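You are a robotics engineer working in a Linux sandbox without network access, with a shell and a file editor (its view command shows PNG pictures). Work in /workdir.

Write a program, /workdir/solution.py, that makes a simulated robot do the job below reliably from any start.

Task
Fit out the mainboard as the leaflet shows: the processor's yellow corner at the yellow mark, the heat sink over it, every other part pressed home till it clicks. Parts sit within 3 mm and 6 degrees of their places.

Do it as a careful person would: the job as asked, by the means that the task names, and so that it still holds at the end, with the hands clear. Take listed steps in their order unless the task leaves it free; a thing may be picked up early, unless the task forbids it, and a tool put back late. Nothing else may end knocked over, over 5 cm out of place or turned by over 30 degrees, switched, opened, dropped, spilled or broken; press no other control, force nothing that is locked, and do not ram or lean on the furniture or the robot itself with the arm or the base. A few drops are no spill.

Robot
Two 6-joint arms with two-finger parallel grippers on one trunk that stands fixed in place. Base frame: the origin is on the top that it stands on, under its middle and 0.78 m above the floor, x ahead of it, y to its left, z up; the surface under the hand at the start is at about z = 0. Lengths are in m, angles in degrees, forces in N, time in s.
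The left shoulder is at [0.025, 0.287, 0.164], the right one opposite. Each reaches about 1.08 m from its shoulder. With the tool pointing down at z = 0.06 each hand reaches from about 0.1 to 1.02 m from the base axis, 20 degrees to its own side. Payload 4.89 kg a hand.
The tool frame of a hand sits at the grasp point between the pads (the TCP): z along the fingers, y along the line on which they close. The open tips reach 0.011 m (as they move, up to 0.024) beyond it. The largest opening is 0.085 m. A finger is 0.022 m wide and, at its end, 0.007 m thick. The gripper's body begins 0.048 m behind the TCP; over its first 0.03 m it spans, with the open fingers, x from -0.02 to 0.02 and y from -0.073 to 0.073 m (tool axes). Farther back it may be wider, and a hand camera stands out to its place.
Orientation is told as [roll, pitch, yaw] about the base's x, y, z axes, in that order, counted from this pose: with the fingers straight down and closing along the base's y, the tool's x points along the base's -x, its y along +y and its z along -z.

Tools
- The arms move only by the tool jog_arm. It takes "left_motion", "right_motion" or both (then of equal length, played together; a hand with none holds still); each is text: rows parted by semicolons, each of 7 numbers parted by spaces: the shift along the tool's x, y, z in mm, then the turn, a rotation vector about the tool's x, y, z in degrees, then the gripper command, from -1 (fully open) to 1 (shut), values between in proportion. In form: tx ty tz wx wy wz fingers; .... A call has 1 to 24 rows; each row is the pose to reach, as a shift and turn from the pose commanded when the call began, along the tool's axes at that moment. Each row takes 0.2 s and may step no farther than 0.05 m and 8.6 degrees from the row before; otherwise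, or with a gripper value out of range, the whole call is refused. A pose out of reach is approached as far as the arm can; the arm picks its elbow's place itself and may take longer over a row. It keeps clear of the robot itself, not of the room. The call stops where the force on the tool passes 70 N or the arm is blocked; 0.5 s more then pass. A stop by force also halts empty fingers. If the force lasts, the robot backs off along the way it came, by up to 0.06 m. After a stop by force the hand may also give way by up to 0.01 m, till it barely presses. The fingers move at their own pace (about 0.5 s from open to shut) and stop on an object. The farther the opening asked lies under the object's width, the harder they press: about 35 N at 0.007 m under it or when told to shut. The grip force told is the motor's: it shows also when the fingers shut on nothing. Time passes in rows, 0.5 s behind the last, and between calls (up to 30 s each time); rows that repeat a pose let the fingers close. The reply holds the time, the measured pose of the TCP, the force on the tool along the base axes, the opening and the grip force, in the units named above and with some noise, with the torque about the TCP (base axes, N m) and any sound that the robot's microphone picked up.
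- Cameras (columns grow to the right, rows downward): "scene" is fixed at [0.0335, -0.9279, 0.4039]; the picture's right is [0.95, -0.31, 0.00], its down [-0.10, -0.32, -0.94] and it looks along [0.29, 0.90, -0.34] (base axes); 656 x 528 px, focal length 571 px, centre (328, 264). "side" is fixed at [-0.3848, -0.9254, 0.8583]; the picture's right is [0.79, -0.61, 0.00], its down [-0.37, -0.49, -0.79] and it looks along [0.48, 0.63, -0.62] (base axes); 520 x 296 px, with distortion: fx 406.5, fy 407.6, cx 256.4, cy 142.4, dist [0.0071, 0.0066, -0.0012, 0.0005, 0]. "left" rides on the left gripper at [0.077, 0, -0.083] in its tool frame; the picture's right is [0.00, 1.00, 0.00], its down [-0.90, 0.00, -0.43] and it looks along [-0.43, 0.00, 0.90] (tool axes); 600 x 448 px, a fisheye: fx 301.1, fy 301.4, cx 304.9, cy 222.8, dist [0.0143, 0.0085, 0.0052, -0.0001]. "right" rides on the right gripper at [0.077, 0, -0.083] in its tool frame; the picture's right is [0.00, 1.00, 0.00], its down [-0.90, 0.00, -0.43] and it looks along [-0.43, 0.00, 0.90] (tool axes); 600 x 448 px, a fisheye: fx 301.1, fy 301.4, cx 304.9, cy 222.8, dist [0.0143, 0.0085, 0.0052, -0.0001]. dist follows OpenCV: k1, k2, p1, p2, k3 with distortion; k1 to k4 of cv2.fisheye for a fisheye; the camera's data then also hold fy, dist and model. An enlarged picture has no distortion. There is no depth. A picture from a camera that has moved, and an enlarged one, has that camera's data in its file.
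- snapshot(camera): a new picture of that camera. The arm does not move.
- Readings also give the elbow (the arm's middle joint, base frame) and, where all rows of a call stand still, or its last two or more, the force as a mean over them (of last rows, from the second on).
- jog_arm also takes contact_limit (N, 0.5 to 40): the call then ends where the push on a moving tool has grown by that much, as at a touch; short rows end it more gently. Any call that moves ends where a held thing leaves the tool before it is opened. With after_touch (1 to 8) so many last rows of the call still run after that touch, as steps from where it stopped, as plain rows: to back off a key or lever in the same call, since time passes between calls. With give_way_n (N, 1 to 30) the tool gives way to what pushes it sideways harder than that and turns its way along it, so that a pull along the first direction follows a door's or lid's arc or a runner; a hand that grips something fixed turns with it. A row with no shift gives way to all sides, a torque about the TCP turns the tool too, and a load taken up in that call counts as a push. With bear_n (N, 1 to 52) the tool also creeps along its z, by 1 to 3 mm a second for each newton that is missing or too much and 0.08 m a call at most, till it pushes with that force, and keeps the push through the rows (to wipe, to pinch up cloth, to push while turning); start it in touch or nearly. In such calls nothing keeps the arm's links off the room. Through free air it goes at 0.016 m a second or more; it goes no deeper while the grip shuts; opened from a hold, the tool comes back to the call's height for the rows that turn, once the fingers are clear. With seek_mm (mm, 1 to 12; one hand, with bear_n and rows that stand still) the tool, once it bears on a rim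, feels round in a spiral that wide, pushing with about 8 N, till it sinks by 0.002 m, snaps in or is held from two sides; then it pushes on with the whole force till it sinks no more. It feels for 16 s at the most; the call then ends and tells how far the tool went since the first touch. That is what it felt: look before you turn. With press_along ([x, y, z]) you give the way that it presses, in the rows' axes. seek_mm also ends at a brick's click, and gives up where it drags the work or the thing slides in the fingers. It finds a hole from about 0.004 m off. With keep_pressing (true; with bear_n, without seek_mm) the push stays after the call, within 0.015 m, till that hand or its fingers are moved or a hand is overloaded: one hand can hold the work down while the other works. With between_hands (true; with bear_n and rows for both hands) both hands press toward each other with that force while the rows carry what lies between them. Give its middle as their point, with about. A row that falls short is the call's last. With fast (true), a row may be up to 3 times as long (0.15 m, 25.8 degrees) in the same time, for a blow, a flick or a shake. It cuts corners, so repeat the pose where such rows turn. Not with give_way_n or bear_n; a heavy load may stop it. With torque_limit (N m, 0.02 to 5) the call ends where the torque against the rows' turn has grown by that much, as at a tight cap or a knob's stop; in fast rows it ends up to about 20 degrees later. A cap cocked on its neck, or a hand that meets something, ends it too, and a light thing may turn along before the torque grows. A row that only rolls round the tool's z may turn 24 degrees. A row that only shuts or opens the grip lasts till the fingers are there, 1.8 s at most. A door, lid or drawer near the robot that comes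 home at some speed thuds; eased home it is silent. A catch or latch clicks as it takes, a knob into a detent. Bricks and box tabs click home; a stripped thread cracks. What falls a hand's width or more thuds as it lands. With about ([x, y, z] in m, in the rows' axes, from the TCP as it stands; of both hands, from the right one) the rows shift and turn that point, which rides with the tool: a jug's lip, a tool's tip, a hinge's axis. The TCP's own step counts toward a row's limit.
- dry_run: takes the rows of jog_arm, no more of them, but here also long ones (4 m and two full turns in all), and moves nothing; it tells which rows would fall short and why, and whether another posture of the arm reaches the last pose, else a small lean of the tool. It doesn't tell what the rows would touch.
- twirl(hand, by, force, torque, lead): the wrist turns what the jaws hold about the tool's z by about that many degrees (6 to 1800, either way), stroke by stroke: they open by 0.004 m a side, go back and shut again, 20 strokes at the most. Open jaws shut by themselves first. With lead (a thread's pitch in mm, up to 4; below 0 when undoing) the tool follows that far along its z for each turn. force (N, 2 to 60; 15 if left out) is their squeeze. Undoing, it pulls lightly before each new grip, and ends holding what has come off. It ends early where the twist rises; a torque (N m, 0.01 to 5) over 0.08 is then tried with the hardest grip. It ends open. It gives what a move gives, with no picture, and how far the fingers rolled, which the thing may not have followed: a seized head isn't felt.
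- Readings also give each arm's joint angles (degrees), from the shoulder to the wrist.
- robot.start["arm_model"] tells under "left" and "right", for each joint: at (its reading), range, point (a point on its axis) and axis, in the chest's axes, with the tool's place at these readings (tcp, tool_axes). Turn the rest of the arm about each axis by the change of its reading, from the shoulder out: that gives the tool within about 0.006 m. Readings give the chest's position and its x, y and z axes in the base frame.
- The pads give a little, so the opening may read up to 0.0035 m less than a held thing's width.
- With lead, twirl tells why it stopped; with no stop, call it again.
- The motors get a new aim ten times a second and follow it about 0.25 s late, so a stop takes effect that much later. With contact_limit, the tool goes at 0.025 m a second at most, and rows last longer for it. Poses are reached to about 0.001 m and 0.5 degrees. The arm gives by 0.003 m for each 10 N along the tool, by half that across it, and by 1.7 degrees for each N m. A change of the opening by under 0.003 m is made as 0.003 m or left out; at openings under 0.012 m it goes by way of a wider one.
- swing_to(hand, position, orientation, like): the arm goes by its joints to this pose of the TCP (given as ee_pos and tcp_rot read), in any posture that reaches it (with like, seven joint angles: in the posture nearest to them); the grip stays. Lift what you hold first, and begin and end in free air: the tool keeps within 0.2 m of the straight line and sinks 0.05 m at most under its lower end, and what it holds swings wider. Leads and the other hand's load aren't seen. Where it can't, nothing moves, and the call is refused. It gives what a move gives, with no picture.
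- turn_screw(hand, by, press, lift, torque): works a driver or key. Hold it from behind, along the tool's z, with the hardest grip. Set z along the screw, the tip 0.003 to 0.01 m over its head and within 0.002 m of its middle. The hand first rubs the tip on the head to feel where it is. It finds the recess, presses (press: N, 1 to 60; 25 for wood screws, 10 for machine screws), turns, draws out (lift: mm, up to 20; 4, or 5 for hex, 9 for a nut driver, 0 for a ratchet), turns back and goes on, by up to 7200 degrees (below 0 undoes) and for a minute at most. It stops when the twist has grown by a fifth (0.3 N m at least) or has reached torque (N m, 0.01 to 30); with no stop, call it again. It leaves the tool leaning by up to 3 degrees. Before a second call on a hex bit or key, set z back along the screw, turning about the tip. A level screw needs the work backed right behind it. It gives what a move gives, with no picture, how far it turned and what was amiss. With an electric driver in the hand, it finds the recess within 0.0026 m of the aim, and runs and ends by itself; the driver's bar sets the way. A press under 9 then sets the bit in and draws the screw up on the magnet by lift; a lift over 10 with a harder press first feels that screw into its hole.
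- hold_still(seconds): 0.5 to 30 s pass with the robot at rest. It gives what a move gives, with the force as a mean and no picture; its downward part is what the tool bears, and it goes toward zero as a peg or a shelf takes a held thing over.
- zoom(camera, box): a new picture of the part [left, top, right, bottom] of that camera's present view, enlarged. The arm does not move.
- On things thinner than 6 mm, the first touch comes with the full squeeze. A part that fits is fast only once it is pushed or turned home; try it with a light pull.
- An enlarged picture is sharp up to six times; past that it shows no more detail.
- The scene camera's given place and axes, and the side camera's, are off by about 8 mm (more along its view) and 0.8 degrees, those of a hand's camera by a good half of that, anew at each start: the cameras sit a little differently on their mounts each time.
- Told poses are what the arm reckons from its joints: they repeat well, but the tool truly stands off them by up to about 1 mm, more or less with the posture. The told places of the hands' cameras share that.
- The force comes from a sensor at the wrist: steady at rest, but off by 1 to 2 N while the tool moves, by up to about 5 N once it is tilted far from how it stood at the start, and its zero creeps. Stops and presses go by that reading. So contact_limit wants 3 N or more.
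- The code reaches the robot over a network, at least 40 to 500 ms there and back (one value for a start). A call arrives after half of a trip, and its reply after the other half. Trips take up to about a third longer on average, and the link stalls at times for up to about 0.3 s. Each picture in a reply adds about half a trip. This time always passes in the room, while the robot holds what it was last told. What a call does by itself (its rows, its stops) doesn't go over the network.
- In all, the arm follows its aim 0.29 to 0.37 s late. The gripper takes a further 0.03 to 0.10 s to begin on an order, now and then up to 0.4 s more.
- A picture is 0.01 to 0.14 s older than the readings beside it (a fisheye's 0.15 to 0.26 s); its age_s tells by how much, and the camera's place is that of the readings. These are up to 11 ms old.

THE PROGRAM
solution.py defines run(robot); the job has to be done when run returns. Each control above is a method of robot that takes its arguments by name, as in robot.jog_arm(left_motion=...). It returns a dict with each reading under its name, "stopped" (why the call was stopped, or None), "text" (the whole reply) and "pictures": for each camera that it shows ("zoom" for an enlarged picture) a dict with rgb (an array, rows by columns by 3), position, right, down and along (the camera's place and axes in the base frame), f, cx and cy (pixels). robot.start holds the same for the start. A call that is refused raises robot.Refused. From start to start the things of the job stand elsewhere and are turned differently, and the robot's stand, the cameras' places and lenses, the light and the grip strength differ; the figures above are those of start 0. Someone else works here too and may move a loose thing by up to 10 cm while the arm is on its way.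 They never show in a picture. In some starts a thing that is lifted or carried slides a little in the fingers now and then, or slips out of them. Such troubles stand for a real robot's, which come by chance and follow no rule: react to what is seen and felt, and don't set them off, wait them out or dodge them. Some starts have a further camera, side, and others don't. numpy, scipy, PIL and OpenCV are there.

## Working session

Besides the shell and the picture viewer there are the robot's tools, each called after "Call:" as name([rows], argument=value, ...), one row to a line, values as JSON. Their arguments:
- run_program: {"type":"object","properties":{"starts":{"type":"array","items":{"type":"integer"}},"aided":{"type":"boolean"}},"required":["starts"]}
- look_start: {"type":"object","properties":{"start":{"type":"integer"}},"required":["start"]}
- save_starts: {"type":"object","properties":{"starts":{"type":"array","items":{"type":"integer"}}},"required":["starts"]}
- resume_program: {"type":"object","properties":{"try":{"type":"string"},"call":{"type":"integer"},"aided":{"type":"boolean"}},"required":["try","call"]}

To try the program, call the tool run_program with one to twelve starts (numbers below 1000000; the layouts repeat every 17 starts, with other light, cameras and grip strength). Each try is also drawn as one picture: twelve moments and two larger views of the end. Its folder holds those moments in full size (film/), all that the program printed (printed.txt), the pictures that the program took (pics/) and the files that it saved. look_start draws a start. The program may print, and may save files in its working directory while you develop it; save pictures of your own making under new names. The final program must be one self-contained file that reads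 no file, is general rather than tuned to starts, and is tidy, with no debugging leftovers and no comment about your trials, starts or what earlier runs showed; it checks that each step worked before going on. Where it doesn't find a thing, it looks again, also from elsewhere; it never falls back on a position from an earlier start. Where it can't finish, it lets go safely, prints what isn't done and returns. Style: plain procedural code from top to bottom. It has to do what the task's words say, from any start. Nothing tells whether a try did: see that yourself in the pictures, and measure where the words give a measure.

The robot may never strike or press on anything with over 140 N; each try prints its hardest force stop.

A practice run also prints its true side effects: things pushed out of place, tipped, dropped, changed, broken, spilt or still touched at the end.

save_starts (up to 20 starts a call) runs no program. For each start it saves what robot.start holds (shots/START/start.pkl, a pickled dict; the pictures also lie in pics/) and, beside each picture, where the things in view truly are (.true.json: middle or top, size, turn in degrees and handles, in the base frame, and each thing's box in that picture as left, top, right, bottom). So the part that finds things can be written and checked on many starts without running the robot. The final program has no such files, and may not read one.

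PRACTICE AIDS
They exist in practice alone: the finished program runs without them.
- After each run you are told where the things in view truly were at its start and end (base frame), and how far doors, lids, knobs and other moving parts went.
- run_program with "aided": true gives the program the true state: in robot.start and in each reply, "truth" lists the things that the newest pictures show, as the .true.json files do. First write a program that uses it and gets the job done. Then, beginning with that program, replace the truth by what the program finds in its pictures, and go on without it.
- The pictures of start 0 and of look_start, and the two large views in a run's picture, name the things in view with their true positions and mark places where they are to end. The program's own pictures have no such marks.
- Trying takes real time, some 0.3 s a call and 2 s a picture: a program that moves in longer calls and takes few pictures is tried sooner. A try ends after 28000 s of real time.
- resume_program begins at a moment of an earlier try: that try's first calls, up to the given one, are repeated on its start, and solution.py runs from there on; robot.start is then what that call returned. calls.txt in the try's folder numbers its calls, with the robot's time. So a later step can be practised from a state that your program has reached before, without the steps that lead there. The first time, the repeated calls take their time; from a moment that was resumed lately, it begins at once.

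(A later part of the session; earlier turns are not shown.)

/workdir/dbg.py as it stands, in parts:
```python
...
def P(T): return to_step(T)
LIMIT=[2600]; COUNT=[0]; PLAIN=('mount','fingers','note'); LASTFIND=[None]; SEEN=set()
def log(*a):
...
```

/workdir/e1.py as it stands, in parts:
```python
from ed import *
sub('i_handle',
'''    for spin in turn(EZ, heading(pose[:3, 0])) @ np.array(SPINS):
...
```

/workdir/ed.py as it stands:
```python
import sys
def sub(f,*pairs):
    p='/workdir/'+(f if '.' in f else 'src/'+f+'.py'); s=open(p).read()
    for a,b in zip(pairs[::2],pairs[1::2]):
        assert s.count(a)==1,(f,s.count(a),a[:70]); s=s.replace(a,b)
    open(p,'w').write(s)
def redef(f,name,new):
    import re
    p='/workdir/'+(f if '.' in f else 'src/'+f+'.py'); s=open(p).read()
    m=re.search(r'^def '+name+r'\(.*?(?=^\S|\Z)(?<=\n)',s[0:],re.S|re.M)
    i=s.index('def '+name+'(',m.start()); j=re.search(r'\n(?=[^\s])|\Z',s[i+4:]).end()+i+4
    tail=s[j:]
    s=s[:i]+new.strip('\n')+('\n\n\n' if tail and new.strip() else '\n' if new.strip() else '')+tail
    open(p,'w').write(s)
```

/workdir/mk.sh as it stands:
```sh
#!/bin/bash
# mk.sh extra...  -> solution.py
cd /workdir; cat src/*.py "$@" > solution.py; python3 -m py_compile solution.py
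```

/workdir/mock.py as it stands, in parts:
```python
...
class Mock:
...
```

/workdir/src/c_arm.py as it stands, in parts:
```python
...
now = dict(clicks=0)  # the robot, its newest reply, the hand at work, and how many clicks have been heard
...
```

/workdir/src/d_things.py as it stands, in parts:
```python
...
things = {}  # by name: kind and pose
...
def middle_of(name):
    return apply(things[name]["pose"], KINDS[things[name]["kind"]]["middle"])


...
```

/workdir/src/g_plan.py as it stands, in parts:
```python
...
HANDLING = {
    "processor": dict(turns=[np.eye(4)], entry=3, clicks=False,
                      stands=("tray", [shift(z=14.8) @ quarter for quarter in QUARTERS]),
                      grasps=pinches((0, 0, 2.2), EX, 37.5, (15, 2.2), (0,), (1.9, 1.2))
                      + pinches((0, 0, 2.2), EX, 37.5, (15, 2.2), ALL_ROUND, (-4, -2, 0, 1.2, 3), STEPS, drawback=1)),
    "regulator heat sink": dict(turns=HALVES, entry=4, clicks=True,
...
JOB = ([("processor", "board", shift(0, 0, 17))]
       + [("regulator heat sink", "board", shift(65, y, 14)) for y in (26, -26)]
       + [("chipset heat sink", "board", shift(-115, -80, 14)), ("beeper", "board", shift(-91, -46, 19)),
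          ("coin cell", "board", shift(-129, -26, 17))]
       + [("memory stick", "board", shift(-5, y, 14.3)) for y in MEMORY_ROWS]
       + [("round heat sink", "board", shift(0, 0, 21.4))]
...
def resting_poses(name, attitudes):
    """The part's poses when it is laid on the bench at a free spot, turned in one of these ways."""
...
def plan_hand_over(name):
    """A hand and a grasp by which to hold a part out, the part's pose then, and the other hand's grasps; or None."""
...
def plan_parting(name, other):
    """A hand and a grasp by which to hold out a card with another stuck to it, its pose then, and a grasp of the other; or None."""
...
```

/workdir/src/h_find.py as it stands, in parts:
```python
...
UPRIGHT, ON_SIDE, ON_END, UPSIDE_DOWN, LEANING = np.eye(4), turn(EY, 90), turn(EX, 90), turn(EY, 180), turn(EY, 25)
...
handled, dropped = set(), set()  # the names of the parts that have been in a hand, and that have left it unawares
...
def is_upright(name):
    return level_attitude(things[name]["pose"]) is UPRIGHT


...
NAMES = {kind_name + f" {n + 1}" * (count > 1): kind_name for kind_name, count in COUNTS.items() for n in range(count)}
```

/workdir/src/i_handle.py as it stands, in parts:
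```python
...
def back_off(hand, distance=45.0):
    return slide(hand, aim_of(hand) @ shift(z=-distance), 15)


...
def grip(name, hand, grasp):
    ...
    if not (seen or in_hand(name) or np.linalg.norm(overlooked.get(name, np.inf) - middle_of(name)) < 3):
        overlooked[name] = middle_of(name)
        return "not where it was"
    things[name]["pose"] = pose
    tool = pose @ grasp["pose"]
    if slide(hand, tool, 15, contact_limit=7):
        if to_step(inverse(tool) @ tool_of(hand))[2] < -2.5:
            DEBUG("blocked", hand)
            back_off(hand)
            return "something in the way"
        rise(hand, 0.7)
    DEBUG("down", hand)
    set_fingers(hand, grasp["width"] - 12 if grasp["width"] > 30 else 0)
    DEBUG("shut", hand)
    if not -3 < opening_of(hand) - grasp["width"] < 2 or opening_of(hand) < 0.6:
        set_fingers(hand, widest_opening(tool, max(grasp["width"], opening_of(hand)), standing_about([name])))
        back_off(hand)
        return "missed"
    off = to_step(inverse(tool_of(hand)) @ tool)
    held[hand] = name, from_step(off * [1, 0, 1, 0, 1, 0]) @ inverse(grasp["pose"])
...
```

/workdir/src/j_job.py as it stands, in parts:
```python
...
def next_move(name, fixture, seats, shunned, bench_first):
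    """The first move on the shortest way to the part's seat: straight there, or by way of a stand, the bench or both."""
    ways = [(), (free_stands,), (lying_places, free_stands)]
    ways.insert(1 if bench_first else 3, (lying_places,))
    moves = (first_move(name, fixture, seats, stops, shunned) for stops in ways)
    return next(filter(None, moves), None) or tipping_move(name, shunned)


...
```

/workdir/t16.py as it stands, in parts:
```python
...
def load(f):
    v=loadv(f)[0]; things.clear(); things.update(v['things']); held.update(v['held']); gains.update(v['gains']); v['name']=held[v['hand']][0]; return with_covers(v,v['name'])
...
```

```bash
cd /workdir; cat src/b_fit.py src/h_calib.py
```

```text
# ---------------------------------------------------------------- pictures and fitting shapes to them


def project(view, points):
    q = apply(inverse(view["pose"]), points)
    flat = q[..., :2] / np.maximum(q[..., 2:], 1e-6)
    if "dist" in view:
        r = np.hypot(q[..., 0], q[..., 1])[..., None] + 1e-9
        theta = np.arctan2(r, q[..., 2:])
        flat = q[..., :2] / r * theta * np.polyval([*view["dist"][::-1], 1], theta ** 2)
    return flat * view["f"] + view["centre"]


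def rays(view, pixels):
    """Directions, in the base frame, of the rays through these pixels of an enlarged picture."""
    flat = (np.asarray(pixels, float) - view["centre"]) / view["f"]
    return unit(np.concatenate([flat, np.ones(flat.shape[:-1] + (1,))], axis=-1)) @ view["pose"][:3, :3].T


def on_level(view, pixels, z):
    eye, ray = view["pose"][:3, 3], rays(view, pixels)
    return eye + ray * (z - eye[2]) / ray[..., 2:]


def in_picture(view, pixels, margin=3):
    rows, columns = view["rgb"].shape[:2]
    return (pixels >= margin).all(axis=-1) & (pixels[..., 0] < columns - margin) & (pixels[..., 1] < rows - margin)


def sample(image, pixels):
    grid = pixels.reshape(pixels.shape[0], -1, 2).astype(np.float32)
    values = cv2.remap(image, grid, None, cv2.INTER_LINEAR, borderMode=cv2.BORDER_REPLICATE)
    return values.reshape(pixels.shape[:-1] + image.shape[2:])


def edge_image(view):
    """The picture on a scale on which edges between dark faces count too."""
    if "edges" not in view:
        view["edges"] = np.sqrt(cv2.GaussianBlur(view["rgb"].astype(np.float32), (0, 0), 0.9) + 8)
    return view["edges"]


def visible_edges(shape, pose, view):
    """Numbers of the shape's edge points that this picture shows."""
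    eye = view["pose"][:3, 3]
    to_eye = unit(apply(inverse(pose), eye) - shape["points"])
    facing1, facing2 = (np.sum(shape[n] * to_eye, axis=1) for n in ("n1", "n2"))
    crease = (np.sum(shape["n1"] * shape["n2"], axis=1) < 0.8) & (facing1 > 0) & (facing2 > 0) & ("outline" not in view)
    chosen = np.flatnonzero((crease | (facing1 * facing2 < 0)) & (np.abs(np.sum(shape["along"] * to_eye, axis=1)) < 0.97))
    chosen = chosen[in_picture(view, project(view, apply(pose, shape["points"][chosen])))]
    lifted = apply(pose, shape["points"][chosen] + 0.06 * unit(shape["n1"] + shape["n2"])[chosen])
    return chosen[~(hidden(shape, pose, lifted, eye) | behind(view["covers"], lifted, eye))]


def edges_on(shape, pose, view):
    """The edges that this picture shows on a shape, lettering and all, as a shape in the same frame."""
    image, back = edge_image(view), inverse(pose)
    pixels = np.argwhere(cv2.Canny((15 * image).astype(np.uint8), 14, 24, L2gradient=True))[::3]
    slope = np.sum((cv2.Sobel(image, -1, 1, 0) + 1j * cv2.Sobel(image, -1, 0, 1))[*pixels.T] ** 2, axis=1)
    along = np.c_[-np.sin(np.angle(slope) / 2), np.cos(np.angle(slope) / 2)]
    eye, (ways, beside) = apply(back, view["pose"][:3, 3]), (rays(view, pixels[:, ::-1] + s * along) @ pose[:3, :3] for s in (0, 1))
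    depth = np.min([entry_depth(planes - [0, 0, 0, 0.7], eye, ways) for planes in shape["planes"]], axis=0)
    chosen = np.flatnonzero(depth < np.inf)
    points = eye + ways[chosen] * depth[chosen, None]
    shown = ~behind(grown(view["covers"], 1), apply(pose, points), view["pose"][:3, 3])
    chosen = chosen[shown]
    return dict(points=points[shown], along=unit(beside - ways)[chosen], n1=-ways[chosen], n2=ways[chosen], planes=[])


def match_edges(shape, pose, view, chosen, reach):
    """Looks across each edge point, as far as reach, for the picture's edge.

    Gives the normal of the plane through the eye and the edge found, and how clear that edge is (0 to 1).
    """
    points = apply(pose, shape["points"][chosen])
    at = project(view, points)
    along = unit(project(view, points + 0.1 * shape["along"][chosen] @ pose[:3, :3].T) - at)
    across = np.c_[-along[:, 1], along[:, 0]]
    span = max(2.5, reach * view["f"] / np.median(np.linalg.norm(points - view["pose"][:3, 3], axis=1)))
    offsets = np.arange(-np.ceil(span) - 2, np.ceil(span) + 3)
    line = at[:, None] + offsets[:, None] * across[:, None]
    profile = sum(sample(edge_image(view), line + s * along[:, None]) for s in (-2, 0, 2)) / 3
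    slope = np.linalg.norm(profile[:, 2:] - profile[:, :-2], axis=2) / 2
    before, middle, after = slope[:, :-2], slope[:, 1:-1], slope[:, 2:]
    clear = np.where((middle >= before) & (middle > after), middle ** 2 / (middle ** 2 + 0.2 ** 2), 0)
    best = np.argmax(clear * np.exp(-(offsets[2:-2] / span) ** 2), axis=1)
    before, middle, after, clear = (a[np.arange(len(best)), best] for a in (before, middle, after, clear))
    fraction = np.clip(np.nan_to_num((before - after) / (2 * (before - 2 * middle + after) - 1e-9)), -0.5, 0.5)
    found = at + (offsets[2:-2][best] + fraction)[:, None] * across
    return unit(np.cross(rays(view, found), rays(view, found + along))), clear


def fit_edges(shape, pose, views, slack, reaches=(2.0, 1.2, 0.7, 0.5), axes=None):
    """Moves the shape till its edges lie on the pictures' edges.

    slack tells how far it may well be off: three shifts and three turns about the given axes (else its own).
    Gives the pose, and the share of its edges that the pictures bear out; those of a rare direction count for more.
    """
    axes = pose if axes is None else axes
    moved, score = np.zeros(6), 0.0
    stiffness = np.diag(1 / np.maximum(np.array(slack, float), 1e-3) ** 2)
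    for reach in reaches:
        seen = []
        for view in views:
            chosen = visible_edges(shape, pose, view)
            if len(chosen) > 3:
                seen.append((chosen, *match_edges(shape, pose, view, chosen, reach),
                             np.tile(view["pose"][:3, 3], (len(chosen), 1))))
        if not seen:
            return pose, 0.0
        chosen, normals, clear, eyes = (np.concatenate(column) for column in zip(*seen))
        way = np.abs(shape["along"][chosen]).argmax(axis=1)
        say = 1 / (np.bincount(way)[way] + 0.15 * len(way))
        say = clear * say / say.sum()
        for _ in range(5):
            points = apply(pose, shape["points"][chosen])
            miss = np.sum(normals * (points - eyes), axis=1)
            weight = say / (1 + (miss / (0.4 * reach)) ** 2) ** 2 * 300 * len(seen)
            local = normals @ axes[:3, :3]
            slopes = np.c_[local, np.radians(np.cross(apply(inverse(axes), points), local))]
            step = -np.linalg.solve(slopes.T @ (slopes * weight[:, None]) + stiffness,
                                    slopes.T @ (weight * miss) + stiffness @ moved)
            pose = axes @ from_step(step) @ inverse(axes) @ pose
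            moved += step
        score = say @ np.exp(-(miss / (0.7 * reach)) ** 2)
    return pose, score


# ---------------------------------------------------------------- finding out how the hands' cameras sit


def level_grid(low, high, z, pitch):
    """Points on a level, in rows by y and columns by x."""
    x, y = np.meshgrid(np.arange(low[0], high[0], pitch), np.arange(low[1], high[1], pitch))
    return np.dstack([x, y, np.full(x.shape, float(z))])


def features(view, grid):
    """Marked spots in the picture as it would be from straight above: places on the grid, descriptions, pixels; or None."""
    pixels = project(view, grid).astype(np.float32)
    grey = cv2.cvtColor(sample(view["rgb"], pixels), cv2.COLOR_RGB2GRAY)
    sift = cv2.SIFT_create(3000, contrastThreshold=0.02)
    spots = {spot.pt: cv2.KeyPoint(*spot.pt, spot.size, 0, spot.response, spot.octave)
             for spot in sift.detect(grey, in_picture(view, pixels, 8).astype(np.uint8))}
    if len(spots) < 50:
        return None
    spots, descriptions = sift.compute(grey, list(spots.values()))
    places = np.array([spot.pt for spot in spots]).reshape(-1, 2) - 0.25
    return places, descriptions, sample(pixels, places)


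def feature_tracks(views):
    """Rows of a spot's number, a view's number and the pixel, for spots of the first view that others show too."""
    (places, descriptions, pixels), *others = [view["features"] for view in views]
    rows = [[n, 0, *pixel] for n, pixel in enumerate(pixels)]
    for number, other in enumerate(others, 1):
        for best, second in cv2.BFMatcher().knnMatch(descriptions, other[1], k=2):
            if best.distance < 0.7 * second.distance and np.linalg.norm(places[best.queryIdx] - other[0][best.trainIdx]) < 120:
                rows.append([best.queryIdx, number, *other[2][best.trainIdx]])
    rows = np.array(rows)
    spot = rows[:, 0].astype(int)
    return rows[np.bincount(spot)[spot] >= 4]


def ray_misses(guess, tools, seen_in, ways, spot, weight):
    """By how much the rays to each spot miss their common point.

    The guess holds how the camera sits, and how far the tool stood off its reading at each view.
    """
    poses, offsets = tools @ CAMERA @ from_step(guess[:6]), guess[6:].reshape(-1, 3)
    eyes, ways = (poses[:, :3, 3] + offsets)[seen_in, :, None], poses[seen_in, :3, :3] @ ways[:, :, None]
    across = (np.eye(3) - ways * ways.transpose(0, 2, 1)) * np.sqrt(weight)[:, None, None]
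    normal, side = np.zeros((spot.max() + 1, 3, 3)), np.zeros((spot.max() + 1, 3, 1))
    np.add.at(normal, spot, across @ across)
    np.add.at(side, spot, across @ across @ eyes)
    points = np.linalg.solve(normal + 1e-12 * np.eye(3), side)
    return np.r_[(across @ (points[spot] - eyes)).ravel(), 0.3 * offsets.ravel()]


def fit_mount(views, centre):
    """How the camera sits, from views of the board; None where they don't agree."""
    grid = level_grid(centre - 100, centre + 100, centre[2], 0.22)
    views = [dict(view, features=found) for view in views if (found := features(view, grid))]
    rows = feature_tracks(views) if len(views) > 4 else []
    if len(rows) < 150:
        return None
    spot, seen_in = np.unique(rows[:, 0], return_inverse=True)[1], rows[:, 1].astype(int)
    ways = np.array([rays(dict(views[n], pose=np.eye(4)), pixel) for n, pixel in zip(seen_in, rows[:, 2:])])
    tools, guess, weight = np.array([view["tool"] for view in views]), np.zeros(6 + 3 * len(views)), np.ones(len(rows))
    for tolerance in (3, 1, 0.5, 0.3, 0.3):
        fit = least_squares(ray_misses, guess, args=(tools, seen_in, ways, spot, weight), max_nfev=6)
        guess, miss = fit.x, np.linalg.norm(fit.fun.reshape(-1, 3)[:len(rows)], axis=1) / np.sqrt(weight)
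        weight = 1 / (1 + (miss / tolerance) ** 2) ** 2
    DEBUG("mount", guess[:6], len(rows), np.median(miss), np.abs(guess[6:]).max())
    return CAMERA @ from_step(guess[:6]) if np.median(miss) < 0.25 else None


PAD_OUTLINE = [(side * x + 0.1, tip_ahead(WIDEST) + z) for side in (-1, 1)
               for x, z in ((11, -37), (11, -3.5), (9, -0.5), (7, 0.5))]
OPEN_PADS = make_shape([np.array([[x, side * y, z] for x, z in PAD_OUTLINE for y in (42.5, 49)]) for side in (-1, 1)], 0.7)


def tied_to_fingers(camera, views):
    """Shifts the camera so that the open fingers are where these pictures show them."""
    seen = [dict(view, pose=camera, covers=[]) for view in views]
    pose, score = fit_edges(OPEN_PADS, np.eye(4), seen, (2, 2, 2, 0, 0, 0), (3, 2, 1.2, 0.7, 0.5))
    DEBUG("fingers", pose[:3, 3], score)
    return inverse(pose) @ camera if score > 0.4 else camera


# From where the board is looked at: the point aimed at, counted from its middle, the distance, slant and azimuth.
BOARD_VIEWS = [(0, 0, 290, 5, 180), (-70, 60, 220, 25, 140), (50, 70, 185, 25, 100), (0, 0, 210, 35, 70),
               (40, -40, 280, 5, 40), (-20, 0, 180, 10, 110), (0, 0, 180, 25, 180), (-50, -50, 300, 30, 160),
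               (-60, -70, 200, 40, 220), (60, -60, 240, 20, 260), (-30, 40, 180, 10, 300), (0, 0, 260, 25, 325)]


def calibrate(hand, centre, wide_views):
    """Finds out how this hand's camera sits. Tells whether that worked."""
    side, views = 1 if hand == "right" else -1, []
    for x, y, distance, slant, azimuth in BOARD_VIEWS:
        tool = aimed_at(centre + [x, side * y, 0], distance, slant, side * azimuth)
        views += look_from(hand, tool, ball(centre, 90 if views else 105))
    camera = fit_mount(views, centre)
    if camera is not None:
        mount[hand] = tied_to_fingers(camera, wide_views)
    return camera is not None


# Over which points the right hand looks at the bench; the left one looks at their mirror images.
STATIONS = [(640, -480), (640, -310), (490, -100), (490, -290), (490, -480), (340, -480), (340, -290), (340, -100),
            (170, -100), (180, -280), (200, -480)]


def survey(hand, aside=0):
    """Pictures of this hand's half of the bench, from above; from points that lie so much aside of the usual ones."""
    views = []
    for x, y in STATIONS:
        centre = apply(MIRROR[hand], [x - aside / 2, y + aside, 0])
        patch = level_grid(centre - 130, centre + 131, 10, 65).reshape(-1, 3)
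        views += look_from(hand, viewpoint(hand, patch, 390, slants=(0, 15, 30)), ball(centre, 200))
    return views
```

```bash
cd /workdir; grep -h "TROUBLE" runs/02[4-9]*/log.txt runs/03*/log.txt | sed -E 's/^\[[0-9]+\] note TROUBLE //; s/ [0-9] / /' | cut -c1-70 | sort | uniq -c | sort -rn | head -40; cat mock_out.txt
```

```text
     24 yellow card not where it was
     12 push pin no way there
     12 blue card missed
      5 memory stick something in the way
      5 coin cell something in the way
      3 yellow card missed
      2 push pin stopped in row 17 (right hand): the held thing left the tool;
      2 memory stick slipped out
      2 coin cell not where it was
      2 blue card stopped in row (left hand): the held thing left the tool; th
      2 blue card not where it was
      2 beeper no way there
      1 yellow card stopped in row (left hand): the held thing left the tool; 
      1 yellow card stopped in row (left hand): the force on the tool passed i
      1 yellow card something in the way
      1 yellow card slipped out
      1 round heat sink not where it was
      1 regulator heat sink stopped in row 4 (right hand): the held thing left
      1 regulator heat sink stopped in row 15 (left hand): the held thing left
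      1 push pin stopped in row 23 (left hand): the held thing left the tool; 
      1 push pin stopped in row 15 (right hand): the held thing left the tool;
      1 push pin stopped in row 12 (right hand): the held thing left the tool;
      1 push pin not where it was
      1 push pin missed
      1 push pin doesn't go in
      1 processor stopped in row 11 (right hand): the held thing left the tool
      1 processor stopped in row (left hand): the held thing left the tool; th
      1 processor slipped out
      1 memory stick stopped in row 7 (left hand): the held thing left the too
      1 memory stick no way there
      1 memory stick fell short
      1 memory stick doesn't go in
      1 coin cell missed
      1 coin cell fell short
      1 chipset heat sink stopped in row (right hand): the held thing left the
      1 blue card something in the way
      1 blue card no way there
      1 beeper something in the way
```

```bash
cd /workdir; sleep 420; cat mock_out.txt
```

```text
All parts are fitted.
10 calls 445 pics 195 clock 993 cpu 102 regulator1>None(r-120) regulator1>None(l-60) regulator2>None(r210) regulator2>None(l300) beeper>tray(r45) pin1>tray(r60) pin2>None(r-90) pin2>tray(r-60) pin3>tray(r-45) pin4>None(r-90) pin4>tray(l-45) yellowcard>boar(r70) aside card 18 True bluecard>None(l0) bluecard>boar(l30) aside card 12 True
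Not done: yellow card, blue card
9 calls 595 pics 293 clock 1234 cpu 132 regulator1>None(r-60) beeper>None(r-90) beeper>tray(r-45) coincell>tray(l45) pin1>None(r-90) pin1>tray(r-60) pin2>tray(l-60) pin3>tray(r60) pin4>tray(l60)
All parts are fitted.
2 calls 444 pics 199 clock 972 cpu 109 regulator1>None(l45) regulator2>None(r-60) chipset>None(r-135) chipset>None(r60) beeper>tray(r45) pin1>None(r-90) pin1>tray(r-60) pin2>None(r-75) pin2>tray(r-60) pin3>tray(l60) pin4>tray(r-60) yellowcard>None(l90) yellowcard>boar(l70) aside card 16 True bluecard>None(l90) bluecard>boar(l70) aside card 15 True
All parts are fitted.
16 calls 473 pics 207 clock 1047 cpu 185 regulator1>None(r-60) regulator2>None(r-45) chipset>None(r-135) chipset>None(r-60) !!('no move', 'beeper') pin4>None(r-105) beeper>None(l-90) beeper>tray(l30) pin1>tray(l-60) pin2>None(l-90) pin2>tray(r-60) pin3>None(r-90) pin3>tray(r-60) pin4>tray(r60) yellowcard>boar(l70) aside card 19 True bluecard>None(l0) bluecard>boar(l60) aside card 15 True
All parts are fitted.
6 calls 430 pics 191 clock 958 cpu 106 regulator1>None(r-105) regulator1>None(r-60) regulator2>None(r45) beeper>tray(r45) pin1>tray(r-60) pin2>tray(r-60) pin3>None(l-90) pin3>tray(l-45) pin4>None(r-90) pin4>tray(r-60) yellowcard>boar(l60) aside card 15 True bluecard>None(l80) bluecard>boar(l30) aside card 13 True
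All parts are fitted.
8 calls 488 pics 215 clock 1094 cpu 126 regulator1>None(r60) regulator2>None(r-105) regulator2>None(l60) beeper>tray(l-30) coincell>tray(l45) coincell>tray(l45) pin1>tray(r-60) pin2>tray(r-60) pin3>tray(r-60) pin4>tray(r-60) yellowcard>boar(l70) aside card 13 True bluecard>None(l100) bluecard>boar(l30) aside card 14 True

real	6m55.955s
user	12m40.831s
sys	0m0.500s
```

```bash
cd /workdir; ls -d runs/0[23]*start{9,26,43,10,27,16,33} 2>/dev/null | tr '\n' ' '; cat > t28.py <<'E'
exec(open('lib.py').read())
VERB=False
exec(open('mock.py').read())
for s in (9,10,16):
    f=sorted(f for f in glob.glob('runs/0[23]*/state00.pk') if int(f.split('start')[1].split('/')[0])%17==s)[-1]
    things.clear(); things.update(pickle.load(open(f,'rb'))['things'])
    m=Mock(pickle.load(open(f'shots/{s}/start.pkl','rb'))); now.update(robot=m,reply=m.start,hand='right')
    if s==9:
        for a,b in (('blue card','yellow card'),('yellow card','blue card')):
            p=plan_parting(a,b); print(s,a,p and (p[0],p[1]['way'],p[3]['way']))
    else:
        for n in things:
            if 'stick' in n and not is_upright(n):
                p=plan_hand_over(n); print(s,n,p and (p[0],p[1]['way'],len(p[3])))
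E
python3 t28.py
```

```text
runs/025_start16 runs/025_start26 runs/026_start9 runs/027_start9 runs/028_start9 runs/029_start9 runs/030_start10 runs/030_start33 runs/031_start43 runs/032_start43 9 blue card ('left', (1, 90, 1), (1, 90, 1))
9 yellow card ('left', (1, 60, 1), (1, 90, 1))
```

```bash
cd /workdir; cat > t28.py <<'E'
exec(open('lib.py').read())
VERB=False
exec(open('mock.py').read())
for s in (10,16,3):
    f=sorted(f for f in glob.glob('runs/0[23]*/state00.pk') if int(f.split('start')[1].split('/')[0])%17==s)[-1]
    things.clear(); things.update(pickle.load(open(f,'rb'))['things'])
    m=Mock(pickle.load(open(f'shots/{s}/start.pkl','rb'))); now.update(robot=m,reply=m.start,hand='right')
    n='memory stick 1'; step=JOB[6]; seats=step[2]@np.array(HANDLING[NAMES[n]]['turns'])
    for T in resting_poses(n,[ON_END])[:24:7]:
        things[n]['pose']=T; t=time.time()
        mv=next_move(n,'board',seats,[],False)
        p=plan_hand_over(n); print(s,middle_of(n).round(),mv and (mv[0][0],mv[0][1]['way'],mv[1]),p and (p[0],p[1]['way'],len(p[3])),round(time.time()-t))
E
python3 t28.py
```

```text
10 [435. 470.   3.] None ('left', (2, 0, 1), 4) 6
10 [435. 470.   3.] None ('left', (2, 0, 1), 4) 6
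10 [510. 470.   3.] None ('left', (2, 0, 0), 6) 7
10 [610. 445.   3.] None ('left', (2, 0, 0), 6) 6
16 [610. 320.   3.] None ('left', (2, 0, 1), 4) 4
16 [610. 320.   3.] None ('left', (2, 0, 1), 6) 7
16 [485. 470.   3.] None ('left', (2, 0, 0), 6) 7
16 [610. 395.   3.] None ('left', (2, 0, 0), 6) 7
3 [610. 345.   3.] None ('left', (2, 0, 1), 4) 4
3 [610. 345.   3.] None ('left', (2, 0, 1), 6) 6
3 [485. 470.   3.] None ('left', (2, 0, 0), 6) 6
3 [560. 420.   3.] None ('left', (2, 0, 0), 6) 6
```

```bash
cd /workdir; python3 - <<'E'
from ed import *
sub('i_handle','''        back_off(hand)
        return "missed"
''','''        back_off(hand)
        dropped.update([] if is_upright(name) else [name])
        return "missed"
''')
sub('dbg.py','LIMIT=[2600]','LIMIT=[3400]')
E
./mk.sh dbg.py; cp -r src bak/c12
```

```text
(no output)
```

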